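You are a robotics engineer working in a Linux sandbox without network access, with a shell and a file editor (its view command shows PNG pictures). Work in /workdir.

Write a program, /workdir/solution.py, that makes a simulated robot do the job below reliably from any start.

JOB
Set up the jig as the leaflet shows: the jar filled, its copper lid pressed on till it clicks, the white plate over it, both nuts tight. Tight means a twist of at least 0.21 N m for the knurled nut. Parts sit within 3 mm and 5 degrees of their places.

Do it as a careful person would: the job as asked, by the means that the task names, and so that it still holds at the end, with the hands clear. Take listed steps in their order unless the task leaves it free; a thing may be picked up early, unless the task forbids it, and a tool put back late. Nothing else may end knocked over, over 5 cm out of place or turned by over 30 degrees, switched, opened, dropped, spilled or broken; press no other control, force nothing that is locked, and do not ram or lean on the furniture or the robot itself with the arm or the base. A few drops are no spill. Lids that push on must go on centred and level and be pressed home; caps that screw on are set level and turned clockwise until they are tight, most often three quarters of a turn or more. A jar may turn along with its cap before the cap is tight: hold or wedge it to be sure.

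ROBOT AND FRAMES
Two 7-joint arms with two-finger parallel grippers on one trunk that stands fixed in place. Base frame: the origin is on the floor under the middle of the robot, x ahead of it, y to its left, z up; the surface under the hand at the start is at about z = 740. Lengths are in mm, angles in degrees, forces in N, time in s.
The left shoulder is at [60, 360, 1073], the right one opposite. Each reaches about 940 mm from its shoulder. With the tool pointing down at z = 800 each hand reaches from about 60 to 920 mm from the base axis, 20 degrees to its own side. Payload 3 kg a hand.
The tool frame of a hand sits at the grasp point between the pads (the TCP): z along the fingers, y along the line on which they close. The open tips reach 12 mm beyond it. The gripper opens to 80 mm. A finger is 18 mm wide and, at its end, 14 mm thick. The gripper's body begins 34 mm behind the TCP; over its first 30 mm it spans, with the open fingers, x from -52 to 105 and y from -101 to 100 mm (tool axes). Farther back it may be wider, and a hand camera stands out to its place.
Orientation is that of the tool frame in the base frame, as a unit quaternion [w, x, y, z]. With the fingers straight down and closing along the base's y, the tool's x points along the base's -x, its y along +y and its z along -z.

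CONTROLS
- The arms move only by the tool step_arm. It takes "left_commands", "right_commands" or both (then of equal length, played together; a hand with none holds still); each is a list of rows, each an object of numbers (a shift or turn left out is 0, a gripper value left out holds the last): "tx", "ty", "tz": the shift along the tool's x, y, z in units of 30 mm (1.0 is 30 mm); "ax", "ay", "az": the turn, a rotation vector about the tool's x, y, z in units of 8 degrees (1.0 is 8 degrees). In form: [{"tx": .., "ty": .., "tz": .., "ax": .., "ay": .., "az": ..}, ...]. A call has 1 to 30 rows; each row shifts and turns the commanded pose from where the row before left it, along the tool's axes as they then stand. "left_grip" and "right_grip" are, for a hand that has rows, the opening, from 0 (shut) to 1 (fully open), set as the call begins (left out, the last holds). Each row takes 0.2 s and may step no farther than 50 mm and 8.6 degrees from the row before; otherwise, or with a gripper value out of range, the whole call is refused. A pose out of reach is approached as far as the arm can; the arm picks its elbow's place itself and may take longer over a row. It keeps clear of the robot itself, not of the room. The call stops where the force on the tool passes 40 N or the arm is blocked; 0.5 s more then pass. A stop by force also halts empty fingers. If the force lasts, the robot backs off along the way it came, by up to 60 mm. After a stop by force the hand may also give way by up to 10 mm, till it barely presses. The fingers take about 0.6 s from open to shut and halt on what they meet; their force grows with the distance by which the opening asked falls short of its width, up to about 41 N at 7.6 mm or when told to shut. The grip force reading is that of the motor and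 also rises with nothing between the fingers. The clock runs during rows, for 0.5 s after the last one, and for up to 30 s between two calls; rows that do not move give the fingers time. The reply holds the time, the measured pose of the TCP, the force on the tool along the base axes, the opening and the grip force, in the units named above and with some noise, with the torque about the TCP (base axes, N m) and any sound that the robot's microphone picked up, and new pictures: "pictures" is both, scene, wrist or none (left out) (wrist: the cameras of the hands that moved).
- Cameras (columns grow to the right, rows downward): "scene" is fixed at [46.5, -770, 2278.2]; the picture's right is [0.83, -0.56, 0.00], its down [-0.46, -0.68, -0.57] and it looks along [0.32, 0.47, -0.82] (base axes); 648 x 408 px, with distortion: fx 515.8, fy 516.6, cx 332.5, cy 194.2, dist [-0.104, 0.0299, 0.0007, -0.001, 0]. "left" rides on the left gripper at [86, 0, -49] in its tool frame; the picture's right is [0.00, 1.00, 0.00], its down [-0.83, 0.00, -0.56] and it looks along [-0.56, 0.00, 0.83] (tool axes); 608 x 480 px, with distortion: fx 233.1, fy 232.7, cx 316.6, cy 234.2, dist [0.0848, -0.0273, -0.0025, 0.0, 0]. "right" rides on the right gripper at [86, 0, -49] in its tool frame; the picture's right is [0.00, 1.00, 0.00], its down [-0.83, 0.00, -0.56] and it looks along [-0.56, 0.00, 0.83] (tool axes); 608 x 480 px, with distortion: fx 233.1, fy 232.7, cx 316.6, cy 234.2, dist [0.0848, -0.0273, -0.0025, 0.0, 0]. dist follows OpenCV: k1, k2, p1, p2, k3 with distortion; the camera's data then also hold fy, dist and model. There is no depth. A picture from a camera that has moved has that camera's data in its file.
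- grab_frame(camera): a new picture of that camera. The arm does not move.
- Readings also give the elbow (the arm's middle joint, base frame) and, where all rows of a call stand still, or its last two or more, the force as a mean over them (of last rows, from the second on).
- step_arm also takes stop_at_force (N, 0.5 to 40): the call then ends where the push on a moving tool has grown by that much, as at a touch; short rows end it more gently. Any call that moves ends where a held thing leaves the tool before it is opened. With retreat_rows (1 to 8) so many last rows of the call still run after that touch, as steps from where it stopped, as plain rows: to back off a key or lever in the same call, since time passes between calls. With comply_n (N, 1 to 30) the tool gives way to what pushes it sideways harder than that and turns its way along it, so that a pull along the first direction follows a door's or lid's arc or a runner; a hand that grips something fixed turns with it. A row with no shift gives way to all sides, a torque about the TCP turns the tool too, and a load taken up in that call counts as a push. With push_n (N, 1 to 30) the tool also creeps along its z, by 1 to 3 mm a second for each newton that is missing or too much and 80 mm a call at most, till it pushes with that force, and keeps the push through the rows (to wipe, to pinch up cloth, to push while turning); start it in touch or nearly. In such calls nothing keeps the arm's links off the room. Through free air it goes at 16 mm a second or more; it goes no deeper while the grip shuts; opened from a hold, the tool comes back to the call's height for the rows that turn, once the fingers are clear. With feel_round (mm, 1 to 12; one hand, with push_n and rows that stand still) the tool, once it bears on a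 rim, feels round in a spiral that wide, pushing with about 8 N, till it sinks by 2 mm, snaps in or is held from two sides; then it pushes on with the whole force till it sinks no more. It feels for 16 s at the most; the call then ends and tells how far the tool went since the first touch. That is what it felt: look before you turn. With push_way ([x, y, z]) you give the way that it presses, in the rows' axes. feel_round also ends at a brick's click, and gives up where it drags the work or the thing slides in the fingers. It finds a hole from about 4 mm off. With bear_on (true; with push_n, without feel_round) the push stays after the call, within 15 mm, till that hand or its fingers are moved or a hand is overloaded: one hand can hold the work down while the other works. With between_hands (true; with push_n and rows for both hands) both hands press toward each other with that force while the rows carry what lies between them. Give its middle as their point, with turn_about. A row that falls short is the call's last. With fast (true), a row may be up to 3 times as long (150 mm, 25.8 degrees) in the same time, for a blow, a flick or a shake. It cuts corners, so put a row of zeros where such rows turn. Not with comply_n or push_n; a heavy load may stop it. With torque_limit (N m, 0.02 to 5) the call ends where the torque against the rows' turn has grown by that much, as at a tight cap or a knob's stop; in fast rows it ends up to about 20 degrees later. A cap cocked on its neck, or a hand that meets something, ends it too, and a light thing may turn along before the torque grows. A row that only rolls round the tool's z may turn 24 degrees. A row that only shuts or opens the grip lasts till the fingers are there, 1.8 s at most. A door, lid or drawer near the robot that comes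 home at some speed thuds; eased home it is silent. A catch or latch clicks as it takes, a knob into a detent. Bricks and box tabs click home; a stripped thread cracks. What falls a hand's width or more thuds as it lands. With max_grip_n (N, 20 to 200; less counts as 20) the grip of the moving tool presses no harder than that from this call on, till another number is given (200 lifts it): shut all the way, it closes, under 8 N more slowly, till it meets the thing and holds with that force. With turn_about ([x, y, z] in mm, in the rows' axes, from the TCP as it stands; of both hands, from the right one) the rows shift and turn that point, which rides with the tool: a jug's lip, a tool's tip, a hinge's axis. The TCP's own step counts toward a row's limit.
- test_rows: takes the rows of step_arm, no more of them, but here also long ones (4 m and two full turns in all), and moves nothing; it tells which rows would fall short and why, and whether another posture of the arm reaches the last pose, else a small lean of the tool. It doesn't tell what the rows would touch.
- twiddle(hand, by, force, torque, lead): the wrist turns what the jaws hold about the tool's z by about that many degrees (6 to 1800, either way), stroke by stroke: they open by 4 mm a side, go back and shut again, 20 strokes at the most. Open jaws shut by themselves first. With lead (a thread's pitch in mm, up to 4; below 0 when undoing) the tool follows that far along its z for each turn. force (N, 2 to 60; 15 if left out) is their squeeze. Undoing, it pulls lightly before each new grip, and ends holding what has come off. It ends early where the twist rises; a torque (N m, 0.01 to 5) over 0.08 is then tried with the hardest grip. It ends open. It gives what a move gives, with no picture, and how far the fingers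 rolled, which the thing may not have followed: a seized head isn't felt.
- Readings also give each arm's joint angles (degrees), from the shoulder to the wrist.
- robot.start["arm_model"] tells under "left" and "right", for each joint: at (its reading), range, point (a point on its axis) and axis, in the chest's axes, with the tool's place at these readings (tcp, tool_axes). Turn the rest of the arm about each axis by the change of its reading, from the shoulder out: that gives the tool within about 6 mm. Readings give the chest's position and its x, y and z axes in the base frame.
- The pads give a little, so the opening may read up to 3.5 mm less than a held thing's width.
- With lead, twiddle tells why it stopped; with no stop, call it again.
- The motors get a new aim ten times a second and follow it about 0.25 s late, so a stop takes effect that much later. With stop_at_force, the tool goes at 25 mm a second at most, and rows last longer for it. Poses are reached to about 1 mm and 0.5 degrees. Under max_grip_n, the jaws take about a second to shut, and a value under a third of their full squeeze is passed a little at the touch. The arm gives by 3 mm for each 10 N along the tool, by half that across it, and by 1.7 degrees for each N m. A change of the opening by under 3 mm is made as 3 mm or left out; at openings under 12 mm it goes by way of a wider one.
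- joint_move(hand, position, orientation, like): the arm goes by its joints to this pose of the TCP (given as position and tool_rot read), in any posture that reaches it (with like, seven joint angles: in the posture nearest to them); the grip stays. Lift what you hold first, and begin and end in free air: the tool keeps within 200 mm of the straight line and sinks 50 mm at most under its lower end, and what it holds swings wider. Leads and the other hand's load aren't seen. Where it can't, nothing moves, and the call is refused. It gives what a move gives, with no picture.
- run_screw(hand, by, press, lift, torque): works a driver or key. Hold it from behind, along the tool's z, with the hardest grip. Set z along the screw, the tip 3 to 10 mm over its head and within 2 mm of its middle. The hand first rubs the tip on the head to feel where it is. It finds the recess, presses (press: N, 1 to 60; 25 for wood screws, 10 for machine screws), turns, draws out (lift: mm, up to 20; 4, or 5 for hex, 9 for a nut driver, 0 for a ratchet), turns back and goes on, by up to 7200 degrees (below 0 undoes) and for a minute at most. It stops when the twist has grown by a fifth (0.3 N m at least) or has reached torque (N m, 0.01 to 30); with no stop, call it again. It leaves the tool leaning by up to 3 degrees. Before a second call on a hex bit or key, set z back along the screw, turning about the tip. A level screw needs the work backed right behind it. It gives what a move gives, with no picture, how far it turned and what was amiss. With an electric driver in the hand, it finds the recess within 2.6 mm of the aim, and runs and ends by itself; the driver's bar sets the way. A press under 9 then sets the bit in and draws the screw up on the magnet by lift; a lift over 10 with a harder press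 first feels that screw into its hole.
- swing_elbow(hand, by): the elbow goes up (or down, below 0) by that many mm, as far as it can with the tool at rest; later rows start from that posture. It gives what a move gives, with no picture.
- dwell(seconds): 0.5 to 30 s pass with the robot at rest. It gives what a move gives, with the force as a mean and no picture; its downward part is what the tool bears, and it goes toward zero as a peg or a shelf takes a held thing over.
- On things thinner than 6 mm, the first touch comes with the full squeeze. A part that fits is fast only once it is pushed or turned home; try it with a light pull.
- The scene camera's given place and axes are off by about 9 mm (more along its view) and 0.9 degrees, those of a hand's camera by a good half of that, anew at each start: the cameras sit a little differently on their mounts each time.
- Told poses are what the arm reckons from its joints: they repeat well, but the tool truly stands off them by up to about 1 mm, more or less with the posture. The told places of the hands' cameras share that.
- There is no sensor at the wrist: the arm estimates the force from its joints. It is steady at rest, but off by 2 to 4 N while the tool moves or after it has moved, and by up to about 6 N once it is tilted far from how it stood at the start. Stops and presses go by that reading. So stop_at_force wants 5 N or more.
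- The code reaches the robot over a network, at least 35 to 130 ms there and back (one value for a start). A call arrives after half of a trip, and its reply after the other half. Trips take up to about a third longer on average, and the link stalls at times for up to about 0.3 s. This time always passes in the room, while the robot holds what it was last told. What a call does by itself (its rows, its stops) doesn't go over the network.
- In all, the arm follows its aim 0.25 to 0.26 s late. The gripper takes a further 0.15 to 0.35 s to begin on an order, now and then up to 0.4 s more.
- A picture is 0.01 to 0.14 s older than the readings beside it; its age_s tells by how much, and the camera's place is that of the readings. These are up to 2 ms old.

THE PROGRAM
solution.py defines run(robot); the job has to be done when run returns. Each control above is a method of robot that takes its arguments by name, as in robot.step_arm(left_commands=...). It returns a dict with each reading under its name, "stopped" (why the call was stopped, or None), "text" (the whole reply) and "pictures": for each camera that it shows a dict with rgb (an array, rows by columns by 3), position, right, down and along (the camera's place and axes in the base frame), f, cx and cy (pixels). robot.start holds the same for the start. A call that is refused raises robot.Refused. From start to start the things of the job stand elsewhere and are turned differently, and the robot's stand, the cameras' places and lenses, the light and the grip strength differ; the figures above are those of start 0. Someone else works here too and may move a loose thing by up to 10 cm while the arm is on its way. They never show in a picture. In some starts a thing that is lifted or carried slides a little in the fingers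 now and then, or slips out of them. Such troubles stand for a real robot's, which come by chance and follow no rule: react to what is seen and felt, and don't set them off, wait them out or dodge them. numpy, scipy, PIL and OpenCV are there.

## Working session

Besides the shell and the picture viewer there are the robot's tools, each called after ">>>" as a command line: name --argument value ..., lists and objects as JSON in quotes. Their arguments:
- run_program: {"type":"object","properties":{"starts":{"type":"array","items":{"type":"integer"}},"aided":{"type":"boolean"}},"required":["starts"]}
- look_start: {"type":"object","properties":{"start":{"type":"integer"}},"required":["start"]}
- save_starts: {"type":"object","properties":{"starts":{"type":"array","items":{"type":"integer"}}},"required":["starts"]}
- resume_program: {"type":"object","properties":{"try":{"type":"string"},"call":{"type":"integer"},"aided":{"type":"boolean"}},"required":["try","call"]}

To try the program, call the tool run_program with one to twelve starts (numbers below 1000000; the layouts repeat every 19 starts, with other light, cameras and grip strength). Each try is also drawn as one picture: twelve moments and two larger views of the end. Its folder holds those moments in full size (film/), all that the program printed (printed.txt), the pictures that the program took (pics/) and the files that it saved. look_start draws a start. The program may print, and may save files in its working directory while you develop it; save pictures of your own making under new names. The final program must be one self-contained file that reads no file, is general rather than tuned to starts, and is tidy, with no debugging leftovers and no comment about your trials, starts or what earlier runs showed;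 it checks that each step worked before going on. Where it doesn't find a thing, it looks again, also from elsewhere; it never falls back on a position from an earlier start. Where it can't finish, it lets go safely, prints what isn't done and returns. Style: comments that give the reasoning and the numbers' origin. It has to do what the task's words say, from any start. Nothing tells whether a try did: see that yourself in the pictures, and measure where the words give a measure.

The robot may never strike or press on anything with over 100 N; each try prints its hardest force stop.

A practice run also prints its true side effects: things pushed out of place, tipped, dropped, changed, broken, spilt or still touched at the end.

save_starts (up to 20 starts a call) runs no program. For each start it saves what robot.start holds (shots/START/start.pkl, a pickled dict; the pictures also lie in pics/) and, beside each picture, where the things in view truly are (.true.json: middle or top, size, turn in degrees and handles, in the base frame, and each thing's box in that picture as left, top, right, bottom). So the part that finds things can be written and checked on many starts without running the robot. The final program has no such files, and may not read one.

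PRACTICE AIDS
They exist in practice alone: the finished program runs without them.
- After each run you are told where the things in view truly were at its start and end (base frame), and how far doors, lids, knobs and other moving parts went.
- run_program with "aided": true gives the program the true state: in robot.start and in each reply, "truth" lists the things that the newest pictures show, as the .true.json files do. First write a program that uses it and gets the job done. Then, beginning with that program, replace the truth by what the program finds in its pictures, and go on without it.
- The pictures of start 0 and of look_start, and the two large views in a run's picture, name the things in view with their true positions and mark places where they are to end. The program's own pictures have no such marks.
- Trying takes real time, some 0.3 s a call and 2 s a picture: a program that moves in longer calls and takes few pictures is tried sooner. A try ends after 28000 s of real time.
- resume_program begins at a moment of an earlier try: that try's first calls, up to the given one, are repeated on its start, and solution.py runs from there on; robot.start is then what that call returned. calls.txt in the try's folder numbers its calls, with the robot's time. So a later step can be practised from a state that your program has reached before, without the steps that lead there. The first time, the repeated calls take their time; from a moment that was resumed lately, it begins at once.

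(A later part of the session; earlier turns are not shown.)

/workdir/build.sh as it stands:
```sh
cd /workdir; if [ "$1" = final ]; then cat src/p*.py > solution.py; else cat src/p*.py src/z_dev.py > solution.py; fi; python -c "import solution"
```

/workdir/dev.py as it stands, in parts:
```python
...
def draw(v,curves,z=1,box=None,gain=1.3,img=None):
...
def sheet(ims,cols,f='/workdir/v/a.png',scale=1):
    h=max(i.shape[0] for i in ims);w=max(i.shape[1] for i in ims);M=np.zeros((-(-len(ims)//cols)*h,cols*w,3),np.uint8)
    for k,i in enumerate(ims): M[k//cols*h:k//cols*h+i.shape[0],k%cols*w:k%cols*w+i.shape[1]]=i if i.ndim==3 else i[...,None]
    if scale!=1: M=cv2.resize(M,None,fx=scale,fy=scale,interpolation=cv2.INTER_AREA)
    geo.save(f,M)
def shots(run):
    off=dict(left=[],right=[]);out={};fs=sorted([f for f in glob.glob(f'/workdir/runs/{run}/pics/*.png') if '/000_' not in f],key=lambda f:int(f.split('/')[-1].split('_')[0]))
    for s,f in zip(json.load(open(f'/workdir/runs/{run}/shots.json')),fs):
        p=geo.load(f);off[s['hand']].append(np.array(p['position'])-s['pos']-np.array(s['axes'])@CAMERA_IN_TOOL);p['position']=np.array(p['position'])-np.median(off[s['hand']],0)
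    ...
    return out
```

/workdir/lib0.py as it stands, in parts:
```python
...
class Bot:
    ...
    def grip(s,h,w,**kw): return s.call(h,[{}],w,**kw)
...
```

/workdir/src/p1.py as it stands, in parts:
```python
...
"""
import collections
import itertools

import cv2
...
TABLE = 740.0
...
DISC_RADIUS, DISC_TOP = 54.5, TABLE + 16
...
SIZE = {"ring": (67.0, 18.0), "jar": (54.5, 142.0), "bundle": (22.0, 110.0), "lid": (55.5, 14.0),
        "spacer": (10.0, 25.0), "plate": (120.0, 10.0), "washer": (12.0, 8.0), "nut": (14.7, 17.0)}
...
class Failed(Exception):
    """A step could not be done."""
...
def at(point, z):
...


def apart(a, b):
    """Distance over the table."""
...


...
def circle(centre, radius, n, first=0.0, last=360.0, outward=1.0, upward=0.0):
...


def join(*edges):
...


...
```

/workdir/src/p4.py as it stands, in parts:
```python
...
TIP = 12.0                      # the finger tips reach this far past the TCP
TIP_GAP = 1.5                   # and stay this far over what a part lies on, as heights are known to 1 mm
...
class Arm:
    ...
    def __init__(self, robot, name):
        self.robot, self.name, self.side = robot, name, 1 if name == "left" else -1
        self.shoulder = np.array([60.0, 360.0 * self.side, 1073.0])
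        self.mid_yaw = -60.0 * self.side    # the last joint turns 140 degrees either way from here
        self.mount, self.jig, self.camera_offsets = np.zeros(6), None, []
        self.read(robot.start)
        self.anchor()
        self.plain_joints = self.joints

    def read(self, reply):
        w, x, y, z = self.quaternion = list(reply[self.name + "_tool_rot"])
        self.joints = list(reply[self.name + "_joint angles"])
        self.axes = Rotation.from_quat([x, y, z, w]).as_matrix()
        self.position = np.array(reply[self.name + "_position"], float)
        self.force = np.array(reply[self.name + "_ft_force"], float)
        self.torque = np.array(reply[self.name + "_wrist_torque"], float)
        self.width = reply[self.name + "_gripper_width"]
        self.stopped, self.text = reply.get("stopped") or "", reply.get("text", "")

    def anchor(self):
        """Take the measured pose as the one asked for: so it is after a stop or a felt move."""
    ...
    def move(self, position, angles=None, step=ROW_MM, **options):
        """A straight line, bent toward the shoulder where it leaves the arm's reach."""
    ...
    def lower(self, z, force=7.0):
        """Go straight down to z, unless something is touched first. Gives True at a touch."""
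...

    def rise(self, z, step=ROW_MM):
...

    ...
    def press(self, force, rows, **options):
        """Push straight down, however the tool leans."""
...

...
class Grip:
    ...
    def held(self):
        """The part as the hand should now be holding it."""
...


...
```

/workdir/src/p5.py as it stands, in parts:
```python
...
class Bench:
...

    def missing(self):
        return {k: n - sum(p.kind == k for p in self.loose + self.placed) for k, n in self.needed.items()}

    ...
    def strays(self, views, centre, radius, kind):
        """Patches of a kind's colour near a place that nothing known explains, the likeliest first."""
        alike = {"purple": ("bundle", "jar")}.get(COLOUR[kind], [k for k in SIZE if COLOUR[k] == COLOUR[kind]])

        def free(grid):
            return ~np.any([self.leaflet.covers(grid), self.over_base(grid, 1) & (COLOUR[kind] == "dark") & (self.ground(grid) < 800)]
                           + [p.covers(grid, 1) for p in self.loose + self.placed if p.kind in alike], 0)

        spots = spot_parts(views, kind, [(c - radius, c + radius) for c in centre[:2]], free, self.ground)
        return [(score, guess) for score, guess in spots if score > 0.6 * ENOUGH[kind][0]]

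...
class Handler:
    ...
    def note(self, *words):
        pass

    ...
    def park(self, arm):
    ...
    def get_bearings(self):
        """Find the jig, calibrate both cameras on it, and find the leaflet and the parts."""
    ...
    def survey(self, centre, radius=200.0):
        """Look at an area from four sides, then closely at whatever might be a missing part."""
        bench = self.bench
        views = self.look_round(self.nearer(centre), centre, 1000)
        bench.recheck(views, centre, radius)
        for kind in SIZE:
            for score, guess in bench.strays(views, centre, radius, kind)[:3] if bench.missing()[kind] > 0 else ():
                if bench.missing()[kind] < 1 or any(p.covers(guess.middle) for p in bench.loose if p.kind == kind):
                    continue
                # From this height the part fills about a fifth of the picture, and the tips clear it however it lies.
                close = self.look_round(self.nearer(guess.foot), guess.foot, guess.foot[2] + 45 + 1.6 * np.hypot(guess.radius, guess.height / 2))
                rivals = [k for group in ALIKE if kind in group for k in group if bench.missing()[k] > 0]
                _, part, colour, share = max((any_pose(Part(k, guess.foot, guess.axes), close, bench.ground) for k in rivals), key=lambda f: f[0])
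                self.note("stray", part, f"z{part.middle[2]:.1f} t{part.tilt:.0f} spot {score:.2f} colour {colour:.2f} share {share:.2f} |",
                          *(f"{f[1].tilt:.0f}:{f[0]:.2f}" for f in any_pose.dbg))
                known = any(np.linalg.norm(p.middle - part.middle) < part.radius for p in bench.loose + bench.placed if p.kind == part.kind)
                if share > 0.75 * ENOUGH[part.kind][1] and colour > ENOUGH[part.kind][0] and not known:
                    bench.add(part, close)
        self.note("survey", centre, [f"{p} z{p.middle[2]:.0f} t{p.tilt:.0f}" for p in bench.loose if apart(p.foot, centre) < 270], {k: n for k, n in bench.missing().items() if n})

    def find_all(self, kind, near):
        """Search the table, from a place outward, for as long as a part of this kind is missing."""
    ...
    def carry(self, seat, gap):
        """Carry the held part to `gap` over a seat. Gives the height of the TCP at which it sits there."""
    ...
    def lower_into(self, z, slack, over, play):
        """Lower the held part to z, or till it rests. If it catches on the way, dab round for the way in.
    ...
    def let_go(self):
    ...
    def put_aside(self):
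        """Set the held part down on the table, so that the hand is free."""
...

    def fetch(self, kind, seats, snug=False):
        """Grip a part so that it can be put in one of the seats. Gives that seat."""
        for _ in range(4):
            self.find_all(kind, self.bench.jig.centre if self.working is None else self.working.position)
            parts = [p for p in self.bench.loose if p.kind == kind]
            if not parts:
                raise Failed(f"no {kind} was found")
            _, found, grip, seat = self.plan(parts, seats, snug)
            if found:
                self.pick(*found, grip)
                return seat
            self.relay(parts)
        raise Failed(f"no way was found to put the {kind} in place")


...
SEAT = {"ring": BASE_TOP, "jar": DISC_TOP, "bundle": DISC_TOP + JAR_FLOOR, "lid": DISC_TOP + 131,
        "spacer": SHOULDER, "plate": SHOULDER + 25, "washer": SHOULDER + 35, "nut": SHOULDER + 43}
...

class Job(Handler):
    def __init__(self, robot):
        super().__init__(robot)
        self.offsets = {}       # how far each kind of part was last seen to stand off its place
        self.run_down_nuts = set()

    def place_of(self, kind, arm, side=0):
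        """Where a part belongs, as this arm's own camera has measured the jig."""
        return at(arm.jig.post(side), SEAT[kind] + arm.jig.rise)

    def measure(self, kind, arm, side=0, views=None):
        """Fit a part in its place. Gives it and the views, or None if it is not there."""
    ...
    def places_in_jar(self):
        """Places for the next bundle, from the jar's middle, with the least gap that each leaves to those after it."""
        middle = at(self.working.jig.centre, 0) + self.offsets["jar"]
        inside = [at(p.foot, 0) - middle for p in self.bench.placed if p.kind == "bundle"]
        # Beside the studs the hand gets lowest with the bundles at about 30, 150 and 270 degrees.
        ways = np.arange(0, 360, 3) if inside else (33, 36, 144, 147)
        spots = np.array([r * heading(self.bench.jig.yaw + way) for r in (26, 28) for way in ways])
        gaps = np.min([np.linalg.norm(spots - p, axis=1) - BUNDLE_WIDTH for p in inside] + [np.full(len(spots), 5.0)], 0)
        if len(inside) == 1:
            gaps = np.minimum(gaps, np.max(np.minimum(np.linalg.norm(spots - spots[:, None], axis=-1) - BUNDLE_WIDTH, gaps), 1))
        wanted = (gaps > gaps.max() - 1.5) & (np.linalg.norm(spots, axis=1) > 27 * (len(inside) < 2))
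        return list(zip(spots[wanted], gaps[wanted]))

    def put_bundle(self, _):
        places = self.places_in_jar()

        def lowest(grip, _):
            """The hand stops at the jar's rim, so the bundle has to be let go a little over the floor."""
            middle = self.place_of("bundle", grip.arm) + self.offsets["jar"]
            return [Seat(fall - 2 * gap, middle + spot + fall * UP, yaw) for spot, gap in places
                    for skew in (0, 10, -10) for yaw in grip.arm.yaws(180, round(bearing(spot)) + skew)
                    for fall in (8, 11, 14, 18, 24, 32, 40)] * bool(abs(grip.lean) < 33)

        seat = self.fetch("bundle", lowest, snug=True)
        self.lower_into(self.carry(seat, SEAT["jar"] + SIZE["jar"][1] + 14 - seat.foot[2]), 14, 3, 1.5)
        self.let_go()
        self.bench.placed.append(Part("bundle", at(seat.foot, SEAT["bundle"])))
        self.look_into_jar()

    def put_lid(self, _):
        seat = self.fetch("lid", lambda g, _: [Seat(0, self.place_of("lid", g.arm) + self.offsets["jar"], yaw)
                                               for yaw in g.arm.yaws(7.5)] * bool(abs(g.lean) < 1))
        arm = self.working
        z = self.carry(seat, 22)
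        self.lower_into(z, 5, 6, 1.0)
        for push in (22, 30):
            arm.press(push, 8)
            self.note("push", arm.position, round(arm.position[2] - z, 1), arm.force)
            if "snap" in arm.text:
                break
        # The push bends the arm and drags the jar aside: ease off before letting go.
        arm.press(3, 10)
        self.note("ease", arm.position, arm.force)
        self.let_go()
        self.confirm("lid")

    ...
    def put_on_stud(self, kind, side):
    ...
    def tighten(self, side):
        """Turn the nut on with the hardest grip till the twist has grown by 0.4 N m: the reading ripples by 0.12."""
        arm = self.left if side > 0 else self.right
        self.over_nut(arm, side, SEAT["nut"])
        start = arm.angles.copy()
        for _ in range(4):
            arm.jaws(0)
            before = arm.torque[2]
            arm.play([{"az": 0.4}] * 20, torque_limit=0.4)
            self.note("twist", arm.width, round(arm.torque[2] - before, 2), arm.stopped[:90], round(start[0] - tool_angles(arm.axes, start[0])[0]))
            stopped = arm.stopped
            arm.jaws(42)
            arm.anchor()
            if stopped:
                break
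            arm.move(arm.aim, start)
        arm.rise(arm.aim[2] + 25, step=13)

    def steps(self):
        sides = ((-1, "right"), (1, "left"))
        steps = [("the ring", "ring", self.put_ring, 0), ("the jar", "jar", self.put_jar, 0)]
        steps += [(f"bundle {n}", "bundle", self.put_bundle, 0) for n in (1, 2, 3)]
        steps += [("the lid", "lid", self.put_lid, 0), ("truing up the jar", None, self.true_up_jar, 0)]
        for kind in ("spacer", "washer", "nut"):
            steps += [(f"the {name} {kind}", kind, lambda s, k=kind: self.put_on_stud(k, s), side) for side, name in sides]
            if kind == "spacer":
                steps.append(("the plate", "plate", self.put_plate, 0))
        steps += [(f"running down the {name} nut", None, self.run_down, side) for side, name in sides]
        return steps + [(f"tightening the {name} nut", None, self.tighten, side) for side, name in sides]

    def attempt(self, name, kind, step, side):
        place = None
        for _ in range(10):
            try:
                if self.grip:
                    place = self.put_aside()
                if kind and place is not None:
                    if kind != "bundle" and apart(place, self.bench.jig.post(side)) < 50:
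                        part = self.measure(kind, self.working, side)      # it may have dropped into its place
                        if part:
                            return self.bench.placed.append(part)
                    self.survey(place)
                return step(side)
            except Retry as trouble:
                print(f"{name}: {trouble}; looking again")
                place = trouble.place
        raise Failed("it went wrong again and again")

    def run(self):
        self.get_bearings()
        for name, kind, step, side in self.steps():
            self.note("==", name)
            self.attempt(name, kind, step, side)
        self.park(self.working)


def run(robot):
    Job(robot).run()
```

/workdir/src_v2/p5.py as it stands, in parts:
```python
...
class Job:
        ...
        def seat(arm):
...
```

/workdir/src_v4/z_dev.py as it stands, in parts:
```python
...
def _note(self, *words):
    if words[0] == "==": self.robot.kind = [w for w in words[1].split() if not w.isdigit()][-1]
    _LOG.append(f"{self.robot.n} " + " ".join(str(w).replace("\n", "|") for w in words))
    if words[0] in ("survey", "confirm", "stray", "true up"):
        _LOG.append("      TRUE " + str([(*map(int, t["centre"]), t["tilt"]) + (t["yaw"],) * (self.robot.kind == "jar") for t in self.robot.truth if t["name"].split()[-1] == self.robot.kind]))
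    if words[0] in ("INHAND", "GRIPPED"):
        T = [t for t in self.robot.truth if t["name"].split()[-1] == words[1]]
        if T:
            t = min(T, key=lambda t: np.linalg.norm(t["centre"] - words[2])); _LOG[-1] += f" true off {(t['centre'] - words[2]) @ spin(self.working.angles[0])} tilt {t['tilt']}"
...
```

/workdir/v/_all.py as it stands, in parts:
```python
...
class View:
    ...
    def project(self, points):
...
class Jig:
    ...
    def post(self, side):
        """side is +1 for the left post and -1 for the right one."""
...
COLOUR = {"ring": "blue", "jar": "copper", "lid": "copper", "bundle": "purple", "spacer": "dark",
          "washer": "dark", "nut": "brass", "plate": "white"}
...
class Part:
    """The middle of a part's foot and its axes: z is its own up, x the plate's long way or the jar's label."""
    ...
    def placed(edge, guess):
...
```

```bash
cd /workdir && grep -h -B3 -A1 " push " runs/022*/log.txt runs/023*/log.txt | grep "touch\|push\|snap" | cut -c1-100 | paste - - - | head -20; python - <<'E'
p='src/p5.py'; s=open(p).read()
def rep(a,b,n=1):
    global s
    assert s.count(a)>=1,a
    s=s.replace(a,b) if n==0 else s.replace(a,b,n)
def between(a,b,new):
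    global s
    i=s.index(a); j=s.index(b,i); s=s[:i]+new+s[j:]
rep('''        alike = {"purple": ("bundle", "jar")}.get(COLOUR[kind], [k for k in SIZE if COLOUR[k] == COLOUR[kind]])

''','')
rep("for p in self.loose + self.placed if p.kind in alike]","for p in self.loose + self.placed if COLOUR[p.kind] == COLOUR[kind]]")
rep('''    def missing(self):''','''    def in_place(self, kind):
        return [p for p in self.placed if p.kind == kind]

    def missing(self):''')
rep('''    def fetch(self, kind, seats, snug=False):
        """Grip a part so that it can be put in one of the seats. Gives that seat."""
        for _ in range(4):
            self.find_all(kind, self.bench.jig.centre if self.working is None else self.working.position)
            parts = [p for p in self.bench.loose if p.kind == kind]
''','''    def fetch(self, kind, seats, snug=False):
        """Grip a part so that it can be put in one of the seats. Gives that seat."""
        for _ in range(4):
            self.find_all(kind, self.working.position)
            parts = [p for p in self.bench.loose if p.kind == kind]
            # One that has fallen into the jar would be in the way of the others.
            parts = [p for p in parts if apart(p.middle, self.bench.jig.centre) < DISC_RADIUS] or parts
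''')
rep('''        inside = [at(p.foot, 0) - middle for p in self.bench.placed if p.kind == "bundle"]''','''        inside = [at(p.foot, 0) - middle for p in self.bench.in_place("bundle")]''')
rep('''        places = self.places_in_jar()
''','''        bench = self.bench
        for part in bench.loose:
            # One that has dropped into the jar may stay, if it stands far enough out to leave room for the rest.
            out = apart(part.middle, bench.jig.centre + self.offsets["jar"])
            if part.kind == "bundle" and part.tilt < 12 and (23.5 if len(bench.in_place("bundle")) < 2 else 0) < out < 36:
                bench.loose.remove(part)
                return bench.placed.append(part)
        places = self.places_in_jar()
''')
rep('''        self.bench.placed.append(Part("bundle", at(seat.foot, SEAT["bundle"])))''','''        bench.placed.append(Part("bundle", at(seat.foot, SEAT["bundle"])))''')
between('''        z = self.carry(seat, 22)''','''        # The push bends''','''        z, clicks = self.carry(seat, 24), arm.clicks
        self.lower_into(z, 5, 6, 1.0)
        for push in (22, 30, 30):
            arm.press(push, 8)
            self.note("push", arm.position, round(arm.position[2] - z, 1), arm.force)
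            if arm.clicks > clicks:
                break
        else:
            raise Failed("the lid did not click")
''')
rep('''            if stopped:
                break
            arm.move(arm.aim, start)
        arm.rise(arm.aim[2] + 25, step=13)
''','''            if stopped:
                break
            arm.move(arm.aim, start)
        arm.rise(arm.aim[2] + 25, step=13)
        if not stopped:
            raise Failed("the nut keeps turning")
''')
between('''    def steps(self):''','''def run(robot):''','''    def steps(self):
        """In the leaflet's order."""
        sides = ((-1, "right", 1), (1, "left", 2))

        def on_studs(kind):
            return [Step(f"the {name} {kind}", lambda s: self.put_on_stud(kind, s), side, kind, n) for side, name, n in sides]

        return [Step("the ring", self.put_ring, 0, "ring"), Step("the jar", self.put_jar, 0, "jar"),
                *(Step(f"bundle {n}", self.put_bundle, 0, "bundle", n) for n in (1, 2, 3)),
                Step("the lid", self.put_lid, 0, "lid"), Step("truing up the jar", self.true_up_jar),
                *on_studs("spacer"), Step("the plate", self.put_plate, 0, "plate"), *on_studs("washer"), *on_studs("nut"),
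                *(Step(f"running down the {name} nut", self.run_down, side) for side, name, _ in sides),
                *(Step(f"tightening the {name} nut", self.tighten, side) for side, name, _ in sides)]

    def attempt(self, step):
        """Do a step. After a mishap: free the hand, look at the place, and go at it again."""
        kind, place = step.kind, None
        for _ in range(8):
            try:
                if self.grip:
                    place = self.put_aside()
                if kind and place is not None:
                    # It may have dropped into its place.
                    near = kind != "bundle" and apart(place, self.bench.jig.post(step.side)) < 80
                    part = near and len(self.bench.in_place(kind)) < step.count and self.measure(kind, self.working, step.side)
                    if part and kind != "lid":
                        self.bench.placed.append(part)
                    else:
                        self.survey(place)
                if not kind:
                    return step.act(step.side)
                while len(self.bench.in_place(kind)) < step.count:
                    step.act(step.side)
                return None
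            except Retry as trouble:
                print(f"{step.name}: {trouble}; looking again")
                place = trouble.place
        raise Failed("it went wrong again and again")

    def stand_down(self):
        """Leave nothing in the hand, and the hands clear of the jig."""
        if self.grip and self.grip.kind == "lid" and self.grip.held().foot[2] > SEAT["lid"] - 3:
            self.let_go()       # it is on the jar, and may be fast
        with contextlib.suppress(Retry, self.robot.Refused):
            if self.grip:
                self.put_aside()
        if self.grip:
            self.grip.arm.lower(TABLE + TIP + TIP_GAP)
            self.let_go()
        if self.working:
            self.park(self.working)

    def run(self):
        steps = self.steps()
        try:
            self.get_bearings()
            while steps:
                self.note("==", steps[0].name)
                self.attempt(steps[0])
                steps.pop(0)
        except (Failed, Retry, self.robot.Refused) as trouble:
            print(f"Stopped: {trouble}. Not done: {', '.join(step.name for step in steps)}.")
        self.stand_down()


''')
rep('''

class Job(Handler):''','''
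# A step of the job. One that puts a part in place is done when `count` parts of its kind are in place.
Step = collections.namedtuple("Step", "name act side kind count", defaults=[0, None, 1])


class Job(Handler):''')
open(p,'w').write(s)
p='src/p1.py'; s=open(p).read()
rep("import collections\n","import collections\nimport contextlib\n")
open(p,'w').write(s)
p='src/p4.py'; s=open(p).read()
rep("        self.mount, self.jig, self.camera_offsets = np.zeros(6), None, []\n","        self.mount, self.jig, self.camera_offsets, self.clicks = np.zeros(6), None, [], 0\n")
rep('''reply.get("text", "")
''','''reply.get("text", "")
        self.clicks += "snap" in self.text or "click" in self.text
''')
open(p,'w').write(s)
p='src/z_dev.py'; s=open(p).read()
rep('if words[0] in ("INHAND", "GRIPPED"):','if words[0] == "INHAND":')
open(p,'w').write(s)
E
grep -h "heard" runs/02[23]*/log.txt | sed 's/^ *[0-9]* //' | sort | uniq -c; sh build.sh
```

```text
182 push [739.7  49.4 911.5] 10.0 [-1.9  1.3  9.3]	183 touch [740.   49.8 907.3] 5.8 [-1.3  0.9 -1.5]	      184 ['the left tool went since the first touch: [0.1, -0.4, -0.8]']
      185 ['heard: snap']	185 push [741.4  48.8 901.4] [-6.8  3.2 21.8]	172 push [739.2  50.9 911.3] 10.2 [-1.   0.2 10. ]
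173 touch [739.7  50.5 909.5] 8.4 [1.5 0.6 0. ]	      174 ['the left tool went since the first touch: [-0.2, -0.8, -6.9]', 'stopped in row 3 (left h	      175 ['heard: snap']
175 push [739.9  49.5 900.7] [-1.9  1.  22.2]	178 push [740.2  49.7 910.7] 8.9 [-2.1 -0.7  9.6]	179 touch [740.1  49.1 905.4] 3.6 [-0.5 -0.9  1.8]
      180 ['heard: snap']	180 push [741.7  49.3 901.5] [-6.   1.6 21.7]	177 push [740.9  48.3 902.4] 1.0 [-0.4  0.5  9.9]
      178 ['heard: snap']	178 push [741.7  48.  901.2] [-3.7  1.7 21.9]	203 push [739.9  50.2 912. ] 10.5 [-0.4  0.7  9.1]
      204 ['heard: snap']	204 touch [740.7  49.2 902.2] 0.7 [ 2.9  0.4 -2.9]	205 push [741.3  49.  901.2] [-1.8  3.1 21.1]
206 push [741.9  48.7 901.2] [-1.5  3.6 29. ]	169 push [741.1  50.4 903.2] 0.8 [ 0.9 -0.9  9.3]	      170 ['heard: snap']
170 push [741.7  49.9 902. ] [-3.4  1.5 20.9]	209 push [739.   49.8 911.2] 10.1 [-1.3  1.5  9.1]	210 touch [739.2  49.7 909.2] 8.1 [0.9 0.2 0.3]
      211 ['the left tool went since the first touch: [0.4, -0.7, -5.6]', 'stopped in row 3 (left ha	      212 ['heard: snap']	212 push [740.8  48.5 900.5] [-4.2  3.3 21.3]
175 push [741.1  50.7 909.9] 7.8 [-1.4  0.3  9.4]	      176 ['heard: snap']	176 touch [741.   50.4 907.2] 5.1 [ 0.6 -0.8 -1.6]
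      177 ['the left tool went since the first touch: [1.2, 0.6, -0.2]']	178 push [742.6  51.3 901.5] [-0.9  1.8 21.2]	179 push [743.3  50.8 901.5] [-2.2  2.1 30.2]
172 push [740.9  50.7 912.2] 9.7 [-0.7 -0.9  9.1]	173 touch [740.7  50.2 908.4] 5.9 [1.2 0.8 1.4]	      174 ['the left tool went since the first touch: [0.7, 1.4, -0.5]']
      175 ['heard: snap']	175 push [741.9  51.2 901.6] [-3.4 -0.4 21.9]	177 push [738.5  49.3 910.8] 9.4 [-0.6  0.1  7.5]
      178 ['heard: snap']	178 touch [739.1  49.1 901.7] 0.3 [ 1.3 -0.8 -3.5]	179 push [740.3  48.8 901.1] [-2.4  1.4 20.2]
180 push [740.7  48.4 901. ] [-2.5  2.7 29.7]	181 touch [742.2  47.2 903.3] 1.6 [-3.  -0.5  1. ]	      182 ['heard: snap']
182 push [742.8  47.  901.7] -0.0 [-9.   3.5 21.8]	197 touch [741.9  48.9 902.9] 1.6 [ 0.4 -1.2  1. ]	      198 ['heard: snap']
198 push [742.3  48.8 901.4] 0.1 [-2.6  2.  22.8]		
     12 ['heard: snap']
      1 ['heard: thud', 'stopped in row 10 (left hand): the held thing left the tool']
      1 ['heard: thud', 'stopped in row 18 (right hand): the held thing left the tool']
      1 ['heard: thud']
```

```bash
cd /workdir && python - <<'E'
p='src/p5.py'; s=open(p).read()
a='''                    if part and kind != "lid":
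                        self.bench.placed.append(part)
'''
assert a in s
s=s.replace(a,'''                    if part:
                        (self.bench.loose if kind == "lid" else self.bench.placed).append(part)     # the lid wants its push
''')
open(p,'w').write(s)
E
sh build.sh
cat > summ.py <<'E'
import sys,glob,re
for d in sorted(glob.glob(f'/workdir/runs/{sys.argv[1]}_*'),key=lambda d:int(d.split('start')[-1])):
    L=open(d+'/log.txt').read().split('\n'); print('#####',d.split('/')[-1],L[-1].split()[0] if L[-1] else '')
    keep=sys.argv[2] if len(sys.argv)>2 else 'PRINT|SLIP|stray|Trace|Error|UNWI|dabbed|true up|heard: th|limit|blocked'
    for l in L:
        if re.search(keep,l) and 'twi' not in l: print('  ',l.strip()[:170])
E
```

```text
(no output)
```

>>> run_program --starts '[1,2,3,4,5,6]' --aided true

```text
start 1: the program ran to its end; ended at 722 s after 422 calls; force stops 0; side effects: none; picture: runs/025_start1/film.png
truly, at the start (base frame, mm): nest ring middle [810.0, -155.0, 749.0], turned -86.0 degrees; sample jar middle [801.0, 234.0, 811.0], turned -65.0 degrees; white hold-down plate middle [597.0, -220.0, 759.0], turned -79.0 degrees; sample bundle middle [631.0, 399.0, 795.0], turned -124.0 degrees; sample bundle middle [715.0, 376.0, 795.0], turned -60.0 degrees; sample bundle middle [922.0, 371.0, 795.0], turned -25.0 degrees; black spacer middle [652.0, -16.0, 752.0], turned -77.0 degrees; thick washer middle [683.0, -289.0, 744.0], turned -87.0 degrees; black spacer middle [708.0, -120.0, 752.0], turned -92.0 degrees; thick washer middle [704.0, -355.0, 744.0], turned -60.0 degrees; copper sample lid middle [634.0, 245.0, 747.0], turned -97.0 degrees; knurled nut middle [741.0, -300.0, 748.0], turned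 -55.0 degrees; knurled nut middle [894.0, -308.0, 748.0], turned -90.0 degrees; plate rest middle [597.0, -220.0, 747.0], turned -79.0 degrees
truly, at the end (base frame, mm): nest ring middle [739.0, 50.0, 761.0], turned -87.0 degrees; sample jar middle [739.0, 52.0, 827.0], turned -90.0 degrees; white hold-down plate middle [597.0, -220.0, 759.0], turned -79.0 degrees; sample bundle middle [740.0, 27.0, 815.0], turned -127.0 degrees; black spacer middle [652.0, -16.0, 752.0], turned -77.0 degrees; thick washer middle [683.0, -289.0, 744.0], turned -87.0 degrees; black spacer middle [708.0, -120.0, 752.0], turned -92.0 degrees; thick washer middle [704.0, -355.0, 744.0], turned -60.0 degrees; copper sample lid middle [634.0, 245.0, 747.0], turned -97.0 degrees; knurled nut middle [741.0, -300.0, 748.0], turned -55.0 degrees; knurled nut middle [894.0, -308.0, 748.0], turned -90.0 degrees
171 bundle 3: a bundle does not stand in the jar; looking again
421 Stopped: no bundle was found. Not done: bundle 3, the lid, truing up the jar, the right spacer, the left spacer, the plate, the right washer, the left washer, the right nut, the left nut, running down the right nut, running down the left nut, tightening the right nut, tightening the left nut.

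start 2: the program ran to its end; ended at 933 s after 569 calls; force stops 1, the hardest at 40 N; side effects: none; picture: runs/025_start2/film.png
truly, at the start (base frame, mm): nest ring middle [828.0, -162.0, 749.0], turned -99.0 degrees; sample jar middle [797.0, 249.0, 811.0], turned -75.0 degrees; white hold-down plate middle [577.0, -127.0, 759.0], turned -87.0 degrees; sample bundle middle [621.0, 377.0, 795.0], turned -92.0 degrees; sample bundle middle [641.0, 447.0, 795.0], turned -86.0 degrees; sample bundle middle [718.0, 457.0, 795.0], turned -27.0 degrees; black spacer middle [650.0, -78.0, 752.0], turned -102.0 degrees; thick washer middle [655.0, -257.0, 744.0], turned -108.0 degrees; black spacer middle [712.0, -127.0, 752.0], turned -58.0 degrees; thick washer middle [811.0, -306.0, 744.0], turned -86.0 degrees; copper sample lid middle [606.0, 211.0, 747.0], turned -94.0 degrees; knurled nut middle [735.0, -326.0, 748.0], turned -84.0 degrees; knurled nut middle [857.0, -311.0, 748.0], turned -80.0 degrees; plate rest middle [577.0, -127.0, 747.0], turned -87.0 degrees
truly, at the end (base frame, mm): nest ring middle [740.0, 51.0, 761.0], turned -98.0 degrees; sample jar middle [738.0, 51.0, 827.0], turned -91.0 degrees; white hold-down plate middle [577.0, -127.0, 759.0], turned -87.0 degrees; sample bundle middle [739.0, 26.0, 815.0], turned -29.0 degrees; black spacer middle [650.0, -78.0, 752.0], turned -102.0 degrees; thick washer middle [655.0, -257.0, 744.0], turned -108.0 degrees; black spacer middle [712.0, -127.0, 752.0], turned -58.0 degrees; thick washer middle [811.0, -306.0, 744.0], turned -86.0 degrees; copper sample lid middle [606.0, 211.0, 747.0], turned -94.0 degrees; knurled nut middle [735.0, -326.0, 748.0],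 turned -84.0 degrees; knurled nut middle [857.0, -311.0, 748.0], turned -80.0 degrees
150 bundle 2: a bundle does not stand in the jar; looking again
253 bundle 2: the bundle at (717, 68) is not where it was; looking again
320 bundle 3: a bundle does not stand in the jar; looking again
568 Stopped: no bundle was found. Not done: bundle 3, the lid, truing up the jar, the right spacer, the left spacer, the plate, the right washer, the left washer, the right nut, the left nut, running down the right nut, running down the left nut, tightening the right nut, tightening the left nut.

start 3: the program ran to its end; ended at 679 s after 421 calls; force stops 0; side effects: none; picture: runs/025_start3/film.png
truly, at the start (base frame, mm): nest ring middle [834.0, -143.0, 749.0], turned -84.0 degrees; sample jar middle [791.0, 254.0, 811.0], turned -91.0 degrees; white hold-down plate middle [618.0, -278.0, 759.0], turned -84.0 degrees; sample bundle middle [631.0, 451.0, 795.0], turned -116.0 degrees; sample bundle middle [716.0, 381.0, 795.0], turned -76.0 degrees; sample bundle middle [811.0, 361.0, 795.0], turned -78.0 degrees; black spacer middle [617.0, -85.0, 752.0], turned -61.0 degrees; thick washer middle [729.0, -200.0, 744.0], turned -94.0 degrees; black spacer middle [569.0, -84.0, 752.0], turned -72.0 degrees; thick washer middle [732.0, -369.0, 744.0], turned -75.0 degrees; copper sample lid middle [608.0, 241.0, 747.0], turned -106.0 degrees; knurled nut middle [770.0, -252.0, 748.0], turned -73.0 degrees; knurled nut middle [786.0, -341.0, 748.0], turned -123.0 degrees; plate rest middle [618.0, -278.0, 747.0], turned -84.0 degrees
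truly, at the end (base frame, mm): nest ring middle [740.0, 51.0, 761.0], turned -82.0 degrees; sample jar middle [739.0, 50.0, 827.0], turned -89.0 degrees; white hold-down plate middle [618.0, -278.0, 759.0], turned -84.0 degrees; sample bundle middle [714.0, 58.0, 815.0], turned -115.0 degrees; sample bundle middle [749.0, 23.0, 815.0], turned -71.0 degrees; sample bundle middle [761.0, 68.0, 815.0], turned -100.0 degrees; black spacer middle [617.0, -85.0, 752.0], turned -61.0 degrees; thick washer middle [729.0, -200.0, 744.0], turned -94.0 degrees; black spacer middle [569.0, -84.0, 752.0], turned -72.0 degrees; thick washer middle [732.0, -369.0, 744.0], turned -75.0 degrees; copper sample lid middle [608.0, 241.0, 747.0], turned -106.0 degrees; knurled nut middle [770.0, -252.0, 748.0], turned -73.0 degrees; knurled nut middle [786.0, -341.0, 748.0], turned -123.0 degrees; plate rest middle [618.0, -278.0, 747.0], turned -84.0 degrees
179 bundle 3: a bundle does not stand in the jar; looking again
420 Stopped: no bundle was found. Not done: bundle 3, the lid, truing up the jar, the right spacer, the left spacer, the plate, the right washer, the left washer, the right nut, the left nut, running down the right nut, running down the left nut, tightening the right nut, tightening the left nut.

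start 4: the program ran to its end; ended at 699 s after 434 calls; force stops 0; side effects: none; picture: runs/025_start4/film.png
truly, at the start (base frame, mm): nest ring middle [829.0, -141.0, 749.0], turned -109.0 degrees; sample jar middle [814.0, 287.0, 811.0], turned -78.0 degrees; white hold-down plate middle [603.0, -188.0, 759.0], turned -87.0 degrees; sample bundle middle [631.0, 460.0, 795.0], turned -101.0 degrees; sample bundle middle [708.0, 466.0, 795.0], turned -87.0 degrees; sample bundle middle [817.0, 430.0, 795.0], turned -25.0 degrees; black spacer middle [651.0, -25.0, 752.0], turned -70.0 degrees; thick washer middle [736.0, -267.0, 744.0], turned -80.0 degrees; black spacer middle [669.0, -159.0, 752.0], turned -89.0 degrees; thick washer middle [687.0, -259.0, 744.0], turned -93.0 degrees; copper sample lid middle [647.0, 327.0, 747.0], turned -61.0 degrees; knurled nut middle [881.0, -288.0, 748.0], turned -99.0 degrees; knurled nut middle [804.0, -273.0, 748.0], turned -59.0 degrees; plate rest middle [603.0, -188.0, 747.0], turned -87.0 degrees
truly, at the end (base frame, mm): nest ring middle [740.0, 49.0, 761.0], turned -109.0 degrees; sample jar middle [738.0, 48.0, 827.0], turned -92.0 degrees; white hold-down plate middle [603.0, -188.0, 759.0], turned -87.0 degrees; sample bundle middle [748.0, 23.0, 815.0], turned -106.0 degrees; sample bundle middle [714.0, 59.0, 815.0], turned -89.0 degrees; sample bundle middle [758.0, 67.0, 815.0], turned -46.0 degrees; black spacer middle [651.0, -25.0, 752.0], turned -70.0 degrees; thick washer middle [736.0, -267.0, 744.0], turned -80.0 degrees; black spacer middle [669.0, -159.0, 752.0], turned -89.0 degrees; thick washer middle [687.0, -259.0, 744.0], turned -93.0 degrees; copper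 sample lid middle [647.0, 327.0, 747.0], turned -61.0 degrees; knurled nut middle [881.0, -288.0, 748.0], turned -99.0 degrees; knurled nut middle [804.0, -273.0, 748.0], turned -59.0 degrees
134 bundle 2: the bundle slipped from the fingers; looking again
208 bundle 3: a bundle does not stand in the jar; looking again
433 Stopped: no bundle was found. Not done: bundle 3, the lid, truing up the jar, the right spacer, the left spacer, the plate, the right washer, the left washer, the right nut, the left nut, running down the right nut, running down the left nut, tightening the right nut, tightening the left nut.

start 5: the program ran to its end; ended at 2607 s after 1679 calls; force stops 4, the hardest at 40 N; side effects: none; picture: runs/025_start5/film.png
truly, at the start (base frame, mm): nest ring middle [809.0, -205.0, 749.0], turned -88.0 degrees; sample jar middle [794.0, 259.0, 811.0], turned -68.0 degrees; white hold-down plate middle [615.0, -253.0, 759.0], turned -89.0 degrees; sample bundle middle [594.0, 379.0, 795.0], turned -130.0 degrees; sample bundle middle [679.0, 434.0, 795.0], turned -70.0 degrees; sample bundle middle [840.0, 394.0, 795.0], turned -59.0 degrees; black spacer middle [614.0, -95.0, 752.0], turned -91.0 degrees; thick washer middle [703.0, -244.0, 744.0], turned -75.0 degrees; black spacer middle [683.0, -158.0, 752.0], turned -78.0 degrees; thick washer middle [696.0, -334.0, 744.0], turned -95.0 degrees; copper sample lid middle [621.0, 214.0, 747.0], turned -75.0 degrees; knurled nut middle [749.0, -349.0, 748.0], turned -104.0 degrees; knurled nut middle [933.0, -261.0, 748.0], turned -113.0 degrees; plate rest middle [615.0, -253.0, 747.0], turned -89.0 degrees
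truly, at the end (base frame, mm): nest ring middle [740.0, 50.0, 761.0], turned -89.0 degrees; sample jar middle [871.0, -33.0, 817.0], turned 29.0 degrees; white hold-down plate middle [615.0, -253.0, 759.0], turned -89.0 degrees; sample bundle middle [899.0, -35.0, 802.0], turned -20.0 degrees; sample bundle middle [725.0, 37.0, 785.0], turned -61.0 degrees; sample bundle middle [857.0, -34.0, 807.0], turned 59.0 degrees; black spacer middle [614.0, -95.0, 752.0], turned -91.0 degrees; thick washer middle [703.0, -244.0, 744.0], turned -75.0 degrees; black spacer middle [683.0, -158.0, 752.0], turned -78.0 degrees; thick washer middle [696.0, -334.0, 744.0], turned -95.0 degrees; copper sample lid middle [621.0, 214.0, 747.0], turned -75.0 degrees; knurled nut middle [749.0, -349.0, 748.0], turned -104.0 degrees; knurled nut middle [933.0, -261.0, 748.0], turned -113.0 degrees; plate rest middle [615.0, -253.0, 747.0], turned -89.0 degrees
148 bundle 2: a bundle does not stand in the jar; looking again
586 bundle 2: the bundle did not go in; looking again
932 bundle 2: a bundle does not stand in the jar; looking again
1412 bundle 2: a bundle does not stand in the jar; looking again
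1678 Stopped: the hand cannot get at the bundle at (726, 38). Not done: bundle 2, bundle 3, the lid, truing up the jar, the right spacer, the left spacer, the plate, the right washer, the left washer, the right nut, the left nut, running down the right nut, running down the left nut, tightening the right nut, tightening the left nut.

start 6: the program ran to its end; ended at 680 s after 422 calls; force stops 0; side effects: none; picture: runs/025_start6/film.png
truly, at the start (base frame, mm): nest ring middle [797.0, -173.0, 749.0], turned -82.0 degrees; sample jar middle [806.0, 258.0, 811.0], turned -53.0 degrees; white hold-down plate middle [600.0, -182.0, 759.0], turned -93.0 degrees; sample bundle middle [607.0, 441.0, 795.0], turned -86.0 degrees; sample bundle middle [707.0, 401.0, 795.0], turned -92.0 degrees; sample bundle middle [884.0, 424.0, 795.0], turned -79.0 degrees; black spacer middle [677.0, -149.0, 752.0], turned -120.0 degrees; thick washer middle [665.0, -283.0, 744.0], turned -79.0 degrees; black spacer middle [695.0, -228.0, 752.0], turned -91.0 degrees; thick washer middle [779.0, -363.0, 744.0], turned -85.0 degrees; copper sample lid middle [648.0, 303.0, 747.0], turned -92.0 degrees; knurled nut middle [756.0, -311.0, 748.0], turned -84.0 degrees; knurled nut middle [847.0, -347.0, 748.0], turned -79.0 degrees; plate rest middle [600.0, -182.0, 747.0], turned -93.0 degrees
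truly, at the end (base frame, mm): nest ring middle [741.0, 49.0, 761.0], turned -83.0 degrees; sample jar middle [740.0, 48.0, 827.0], turned -93.0 degrees; white hold-down plate middle [600.0, -182.0, 759.0], turned -93.0 degrees; sample bundle middle [746.0, 20.0, 815.0], turned -89.0 degrees; black spacer middle [677.0, -149.0, 752.0], turned -120.0 degrees; thick washer middle [665.0, -283.0, 744.0], turned -79.0 degrees; black spacer middle [695.0, -228.0, 752.0], turned -91.0 degrees; thick washer middle [779.0, -363.0, 744.0], turned -85.0 degrees; copper sample lid middle [648.0, 303.0, 747.0], turned -92.0 degrees; knurled nut middle [756.0, -311.0, 748.0], turned -84.0 degrees; knurled nut middle [847.0, -347.0, 748.0], turned -79.0 degrees
174 bundle 3: a bundle does not stand in the jar; looking again
421 Stopped: no bundle was found. Not done: bundle 3, the lid, truing up the jar, the right spacer, the left spacer, the plate, the right washer, the left washer, the right nut, the left nut, running down the right nut, running down the left nut, tightening the right nut, tightening the left nut.
```

```bash
cd /workdir && for s in 1 2 3 4 5 6; do grep -A1 "confirm bundle\|confirm jar\|caught\|dabbed\|plan bundle\|touch" runs/025_start$s/log.txt | grep -v "^--\|look\|heard" | sed -n '8,34p' | cut -c1-140 | awk -v s=$s 's==3||s==5||/confirm bundle/'; echo; done; cat > t27.py <<'E'
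from dev import *
import t14
ims=[]
for run,n in (('025_start3',178),('025_start5',147),('025_start1',170)):
    S=shots(run); V=[S[k] for k in sorted(S) if k<=n+1][-4:]
    for v in V:
        u=v.project(np.array([740,50,860.]));r=90
        ims.append(draw(v,[circle(np.array([*t[1][:2],868.]),19,20)[0] for w in V for t in w.s['truth'] if 'bundle' in t[0]],2,(u[0]-r,u[1]-r,u[0]+r,u[1]+r),1.4))
sheet(ims,4)
E
python t27.py
```

```text
121 confirm bundle [761.1  69.1 760.1] 0.54 0.5312378
145 confirm bundle [760.1  66.3 760.1] 0.43 0.50503093
145 confirm bundle [741.   23.5 760. ] 0.38 0.57764006
171 confirm bundle [759.5  69.4 760.1] 0.32 0.6626096
171 confirm bundle [738.5  26.5 760. ] 0.19 0.52150965
171 confirm bundle [712.3  60.4 760. ] 0.22 0.58858305

120 confirm bundle [762.2  68.5 760.1] 0.48 0.5049405
150 confirm bundle [762.   68.3 760.1] 0.32 0.559132
150 confirm bundle [716.2  67.4 760. ] 0.27 0.6334936
320 confirm bundle [761.5  68.  760.1] 0.2 0.51878285
320 confirm bundle [714.9  66.5 759.8] 0.19 0.62990093
320 confirm bundle [739.5  24.2 760. ] 0.21 0.5844324

94 plan bundle at (811, 362) tilt 0 cost 15.5 left yaw -120 lean -18 [  6.2   0.  111. ] [762.7  68.8 767.5] -144 [0. 0. 1.]
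112 touch [757.6  64.7 876.2] -1.7 [ 1.5 -3.3 -0.6]
123 confirm jar [0.4 1.7 1.2] 0.0 0.78 4
      TRUE [(631, 451, 795, 0), (716, 381, 795, 0), (764, 70, 815, 0)]
123 confirm bundle [764.   70.3 760.1] 0.56 0.50273055
      TRUE [(631, 451, 795, 0), (716, 381, 795, 0), (764, 70, 815, 0)]
123 plan bundle at (716, 381) tilt 0 cost 19.6 left yaw -75 lean 18 [ -6.2   0.  111. ] [749.   25.8 770.5] -72 [0. 0. 1.]
139 touch [747.   31.2 877.3] -4.7 [ 0.  -1.3  0.9]
150 confirm jar [0.8 0.4 1.1] 0.0 0.76 4
      TRUE [(631, 451, 795, 0), (751, 25, 815, 0), (764, 69, 815, 0)]
150 confirm bundle [763.8  69.  760.1] 0.4 0.48943627
      TRUE [(631, 451, 795, 0), (751, 25, 815, 0), (764, 69, 815, 0)]
150 confirm bundle [751.6  24.9 760. ] 0.38 0.5691066
      TRUE [(631, 451, 795, 0), (751, 25, 815, 0), (764, 69, 815, 0)]
150 plan bundle at (630, 451) tilt 0 cost 24.0 left yaw -30 lean -10 [  5.2   0.  111. ] [716.6  60.5 777.5] -31 [0. 0. 1.]
168 touch [722.6  57.1 885.6] -3.8 [ 0.  -2.2  2.3]
179 confirm jar [-0.7 -0.6  1. ] 0.0 0.73 4
      TRUE [(714, 58, 815, 0), (749, 23, 815, 0), (761, 68, 815, 0)]
179 confirm bundle [762.5  68.1 760.1] 0.19 0.6571356
      TRUE [(714, 58, 815, 0), (749, 23, 815, 0), (761, 68, 815, 0)]
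179 confirm bundle [749.4  23.  760. ] 0.21 0.5258589
      TRUE [(714, 58, 815, 0), (749, 23, 815, 0), (761, 68, 815, 0)]
179 confirm bundle [714.   58.4 760. ] 0.26 0.5837091
      TRUE [(714, 58, 815, 0), (749, 23, 815, 0), (761, 68, 815, 0)]

123 confirm bundle [762.4  69.7 760.1] 0.5 0.5012988
184 confirm bundle [759.9  65.2 760.1] 0.38 0.47303915
184 confirm bundle [748.5  21.1 760. ] 0.35 0.50906885
208 confirm bundle [758.   66.7 760.1] 0.29 0.6331614
208 confirm bundle [748.7  21.  760.1] 0.24 0.5111882
208 confirm bundle [711.3  58.6 760. ] 0.25 0.57237995

92 plan bundle at (840, 395) tilt 0 cost 15.1 left yaw -120 lean -18 [  6.2   0.  111. ] [761.3  67.8 767.5] -144 [0. 0. 1.]
111 touch [754.7  63.6 877.6] -0.9 [-1.1  1.   0.5]
122 confirm jar [-1.7  1.3  1. ] 0.0 0.78 4
      TRUE [(594, 379, 795, 0), (679, 434, 795, 0), (761, 67, 815, 0)]
122 confirm bundle [760.8  67.5 760. ] 0.43 0.535923
      TRUE [(594, 379, 795, 0), (679, 434, 795, 0), (761, 67, 815, 0)]
122 plan bundle at (593, 379) tilt 0 cost 23.9 left yaw -75 lean 10 [ -5.2   0.  111. ] [741.3  23.7 777.5] -74 [0. 0. 1.]
137 touch [739.9  29.6 885.1] -4.1 [ 1.4 -0.4  1.7]
148 confirm jar [-1.7 -0.9  1. ] 0.0 0.73 4
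      TRUE [(742, 24, 815, 0), (679, 434, 795, 0), (761, 63, 815, 0)]
148 confirm bundle [761.   64.1 760. ] 0.28 0.5640131
      TRUE [(742, 24, 815, 0), (679, 434, 795, 0), (761, 63, 815, 0)]
148 confirm bundle [742.   23.4 760. ] 0.38 0.5766841
      TRUE [(742, 24, 815, 0), (679, 434, 795, 0), (761, 63, 815, 0)]
527 plan bundle at (678, 434) tilt 0 cost 17.6 left yaw -120 lean -18 [  6.2   0.  111. ] [759.1  68.  767.5] -138 [0. 0. 1.]
546 caught [754.1  63.8 981.9] 102.7
902 plan bundle at (766, 64) tilt 0 cost 28.4 left yaw -98 lean 0 [ -4.   0. 111.] [760.1  66.9 777.5] 39 [0. 0. 1.]
921 touch [758.   64.3 890.4] -0.0 [-0.3  1.5  3.6]
932 confirm jar [-0.1  0.6 -0.1] 0.0 0.21 4
      TRUE [(811, 60, 829, 0), (710, 414, 795, 0), (763, 65, 829, 0)]
932 confirm bundle [747.   26.4 760. ] 0.11 0.0259413
      TRUE [(811, 60, 829, 0), (710, 414, 795, 0), (763, 65, 829, 0)]
932 confirm bundle [760.6  66.8 760. ] 0.14 0.23367243
      TRUE [(811, 60, 829, 0), (710, 414, 795, 0), (763, 65, 829, 0)]
1361 plan bundle at (710, 414) tilt 0 cost 15.6 left yaw -120 lean -18 [  6.2   0.  111. ] [761.   65.8 767.5] -144 [0. 0. 1.]
1380 caught [ 757.1   62.5 1022. ] 143.6
1381 dabbed 0 [0. 0. 0.] [ 757.3   62.6 1018.6]

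122 confirm bundle [763.8  64.7 760.1] 0.49 0.48559737
151 confirm bundle [763.6  62.2 760.1] 0.38 0.50636053
151 confirm bundle [746.9  19.4 760.1] 0.33 0.6030288
174 confirm bundle [762.2  62.3 760.1] 0.3 0.6553437
174 confirm bundle [745.5  21.4 760.1] 0.2 0.5148679
174 confirm bundle [713.5  57.1 760. ] 0.25 0.5743482
```

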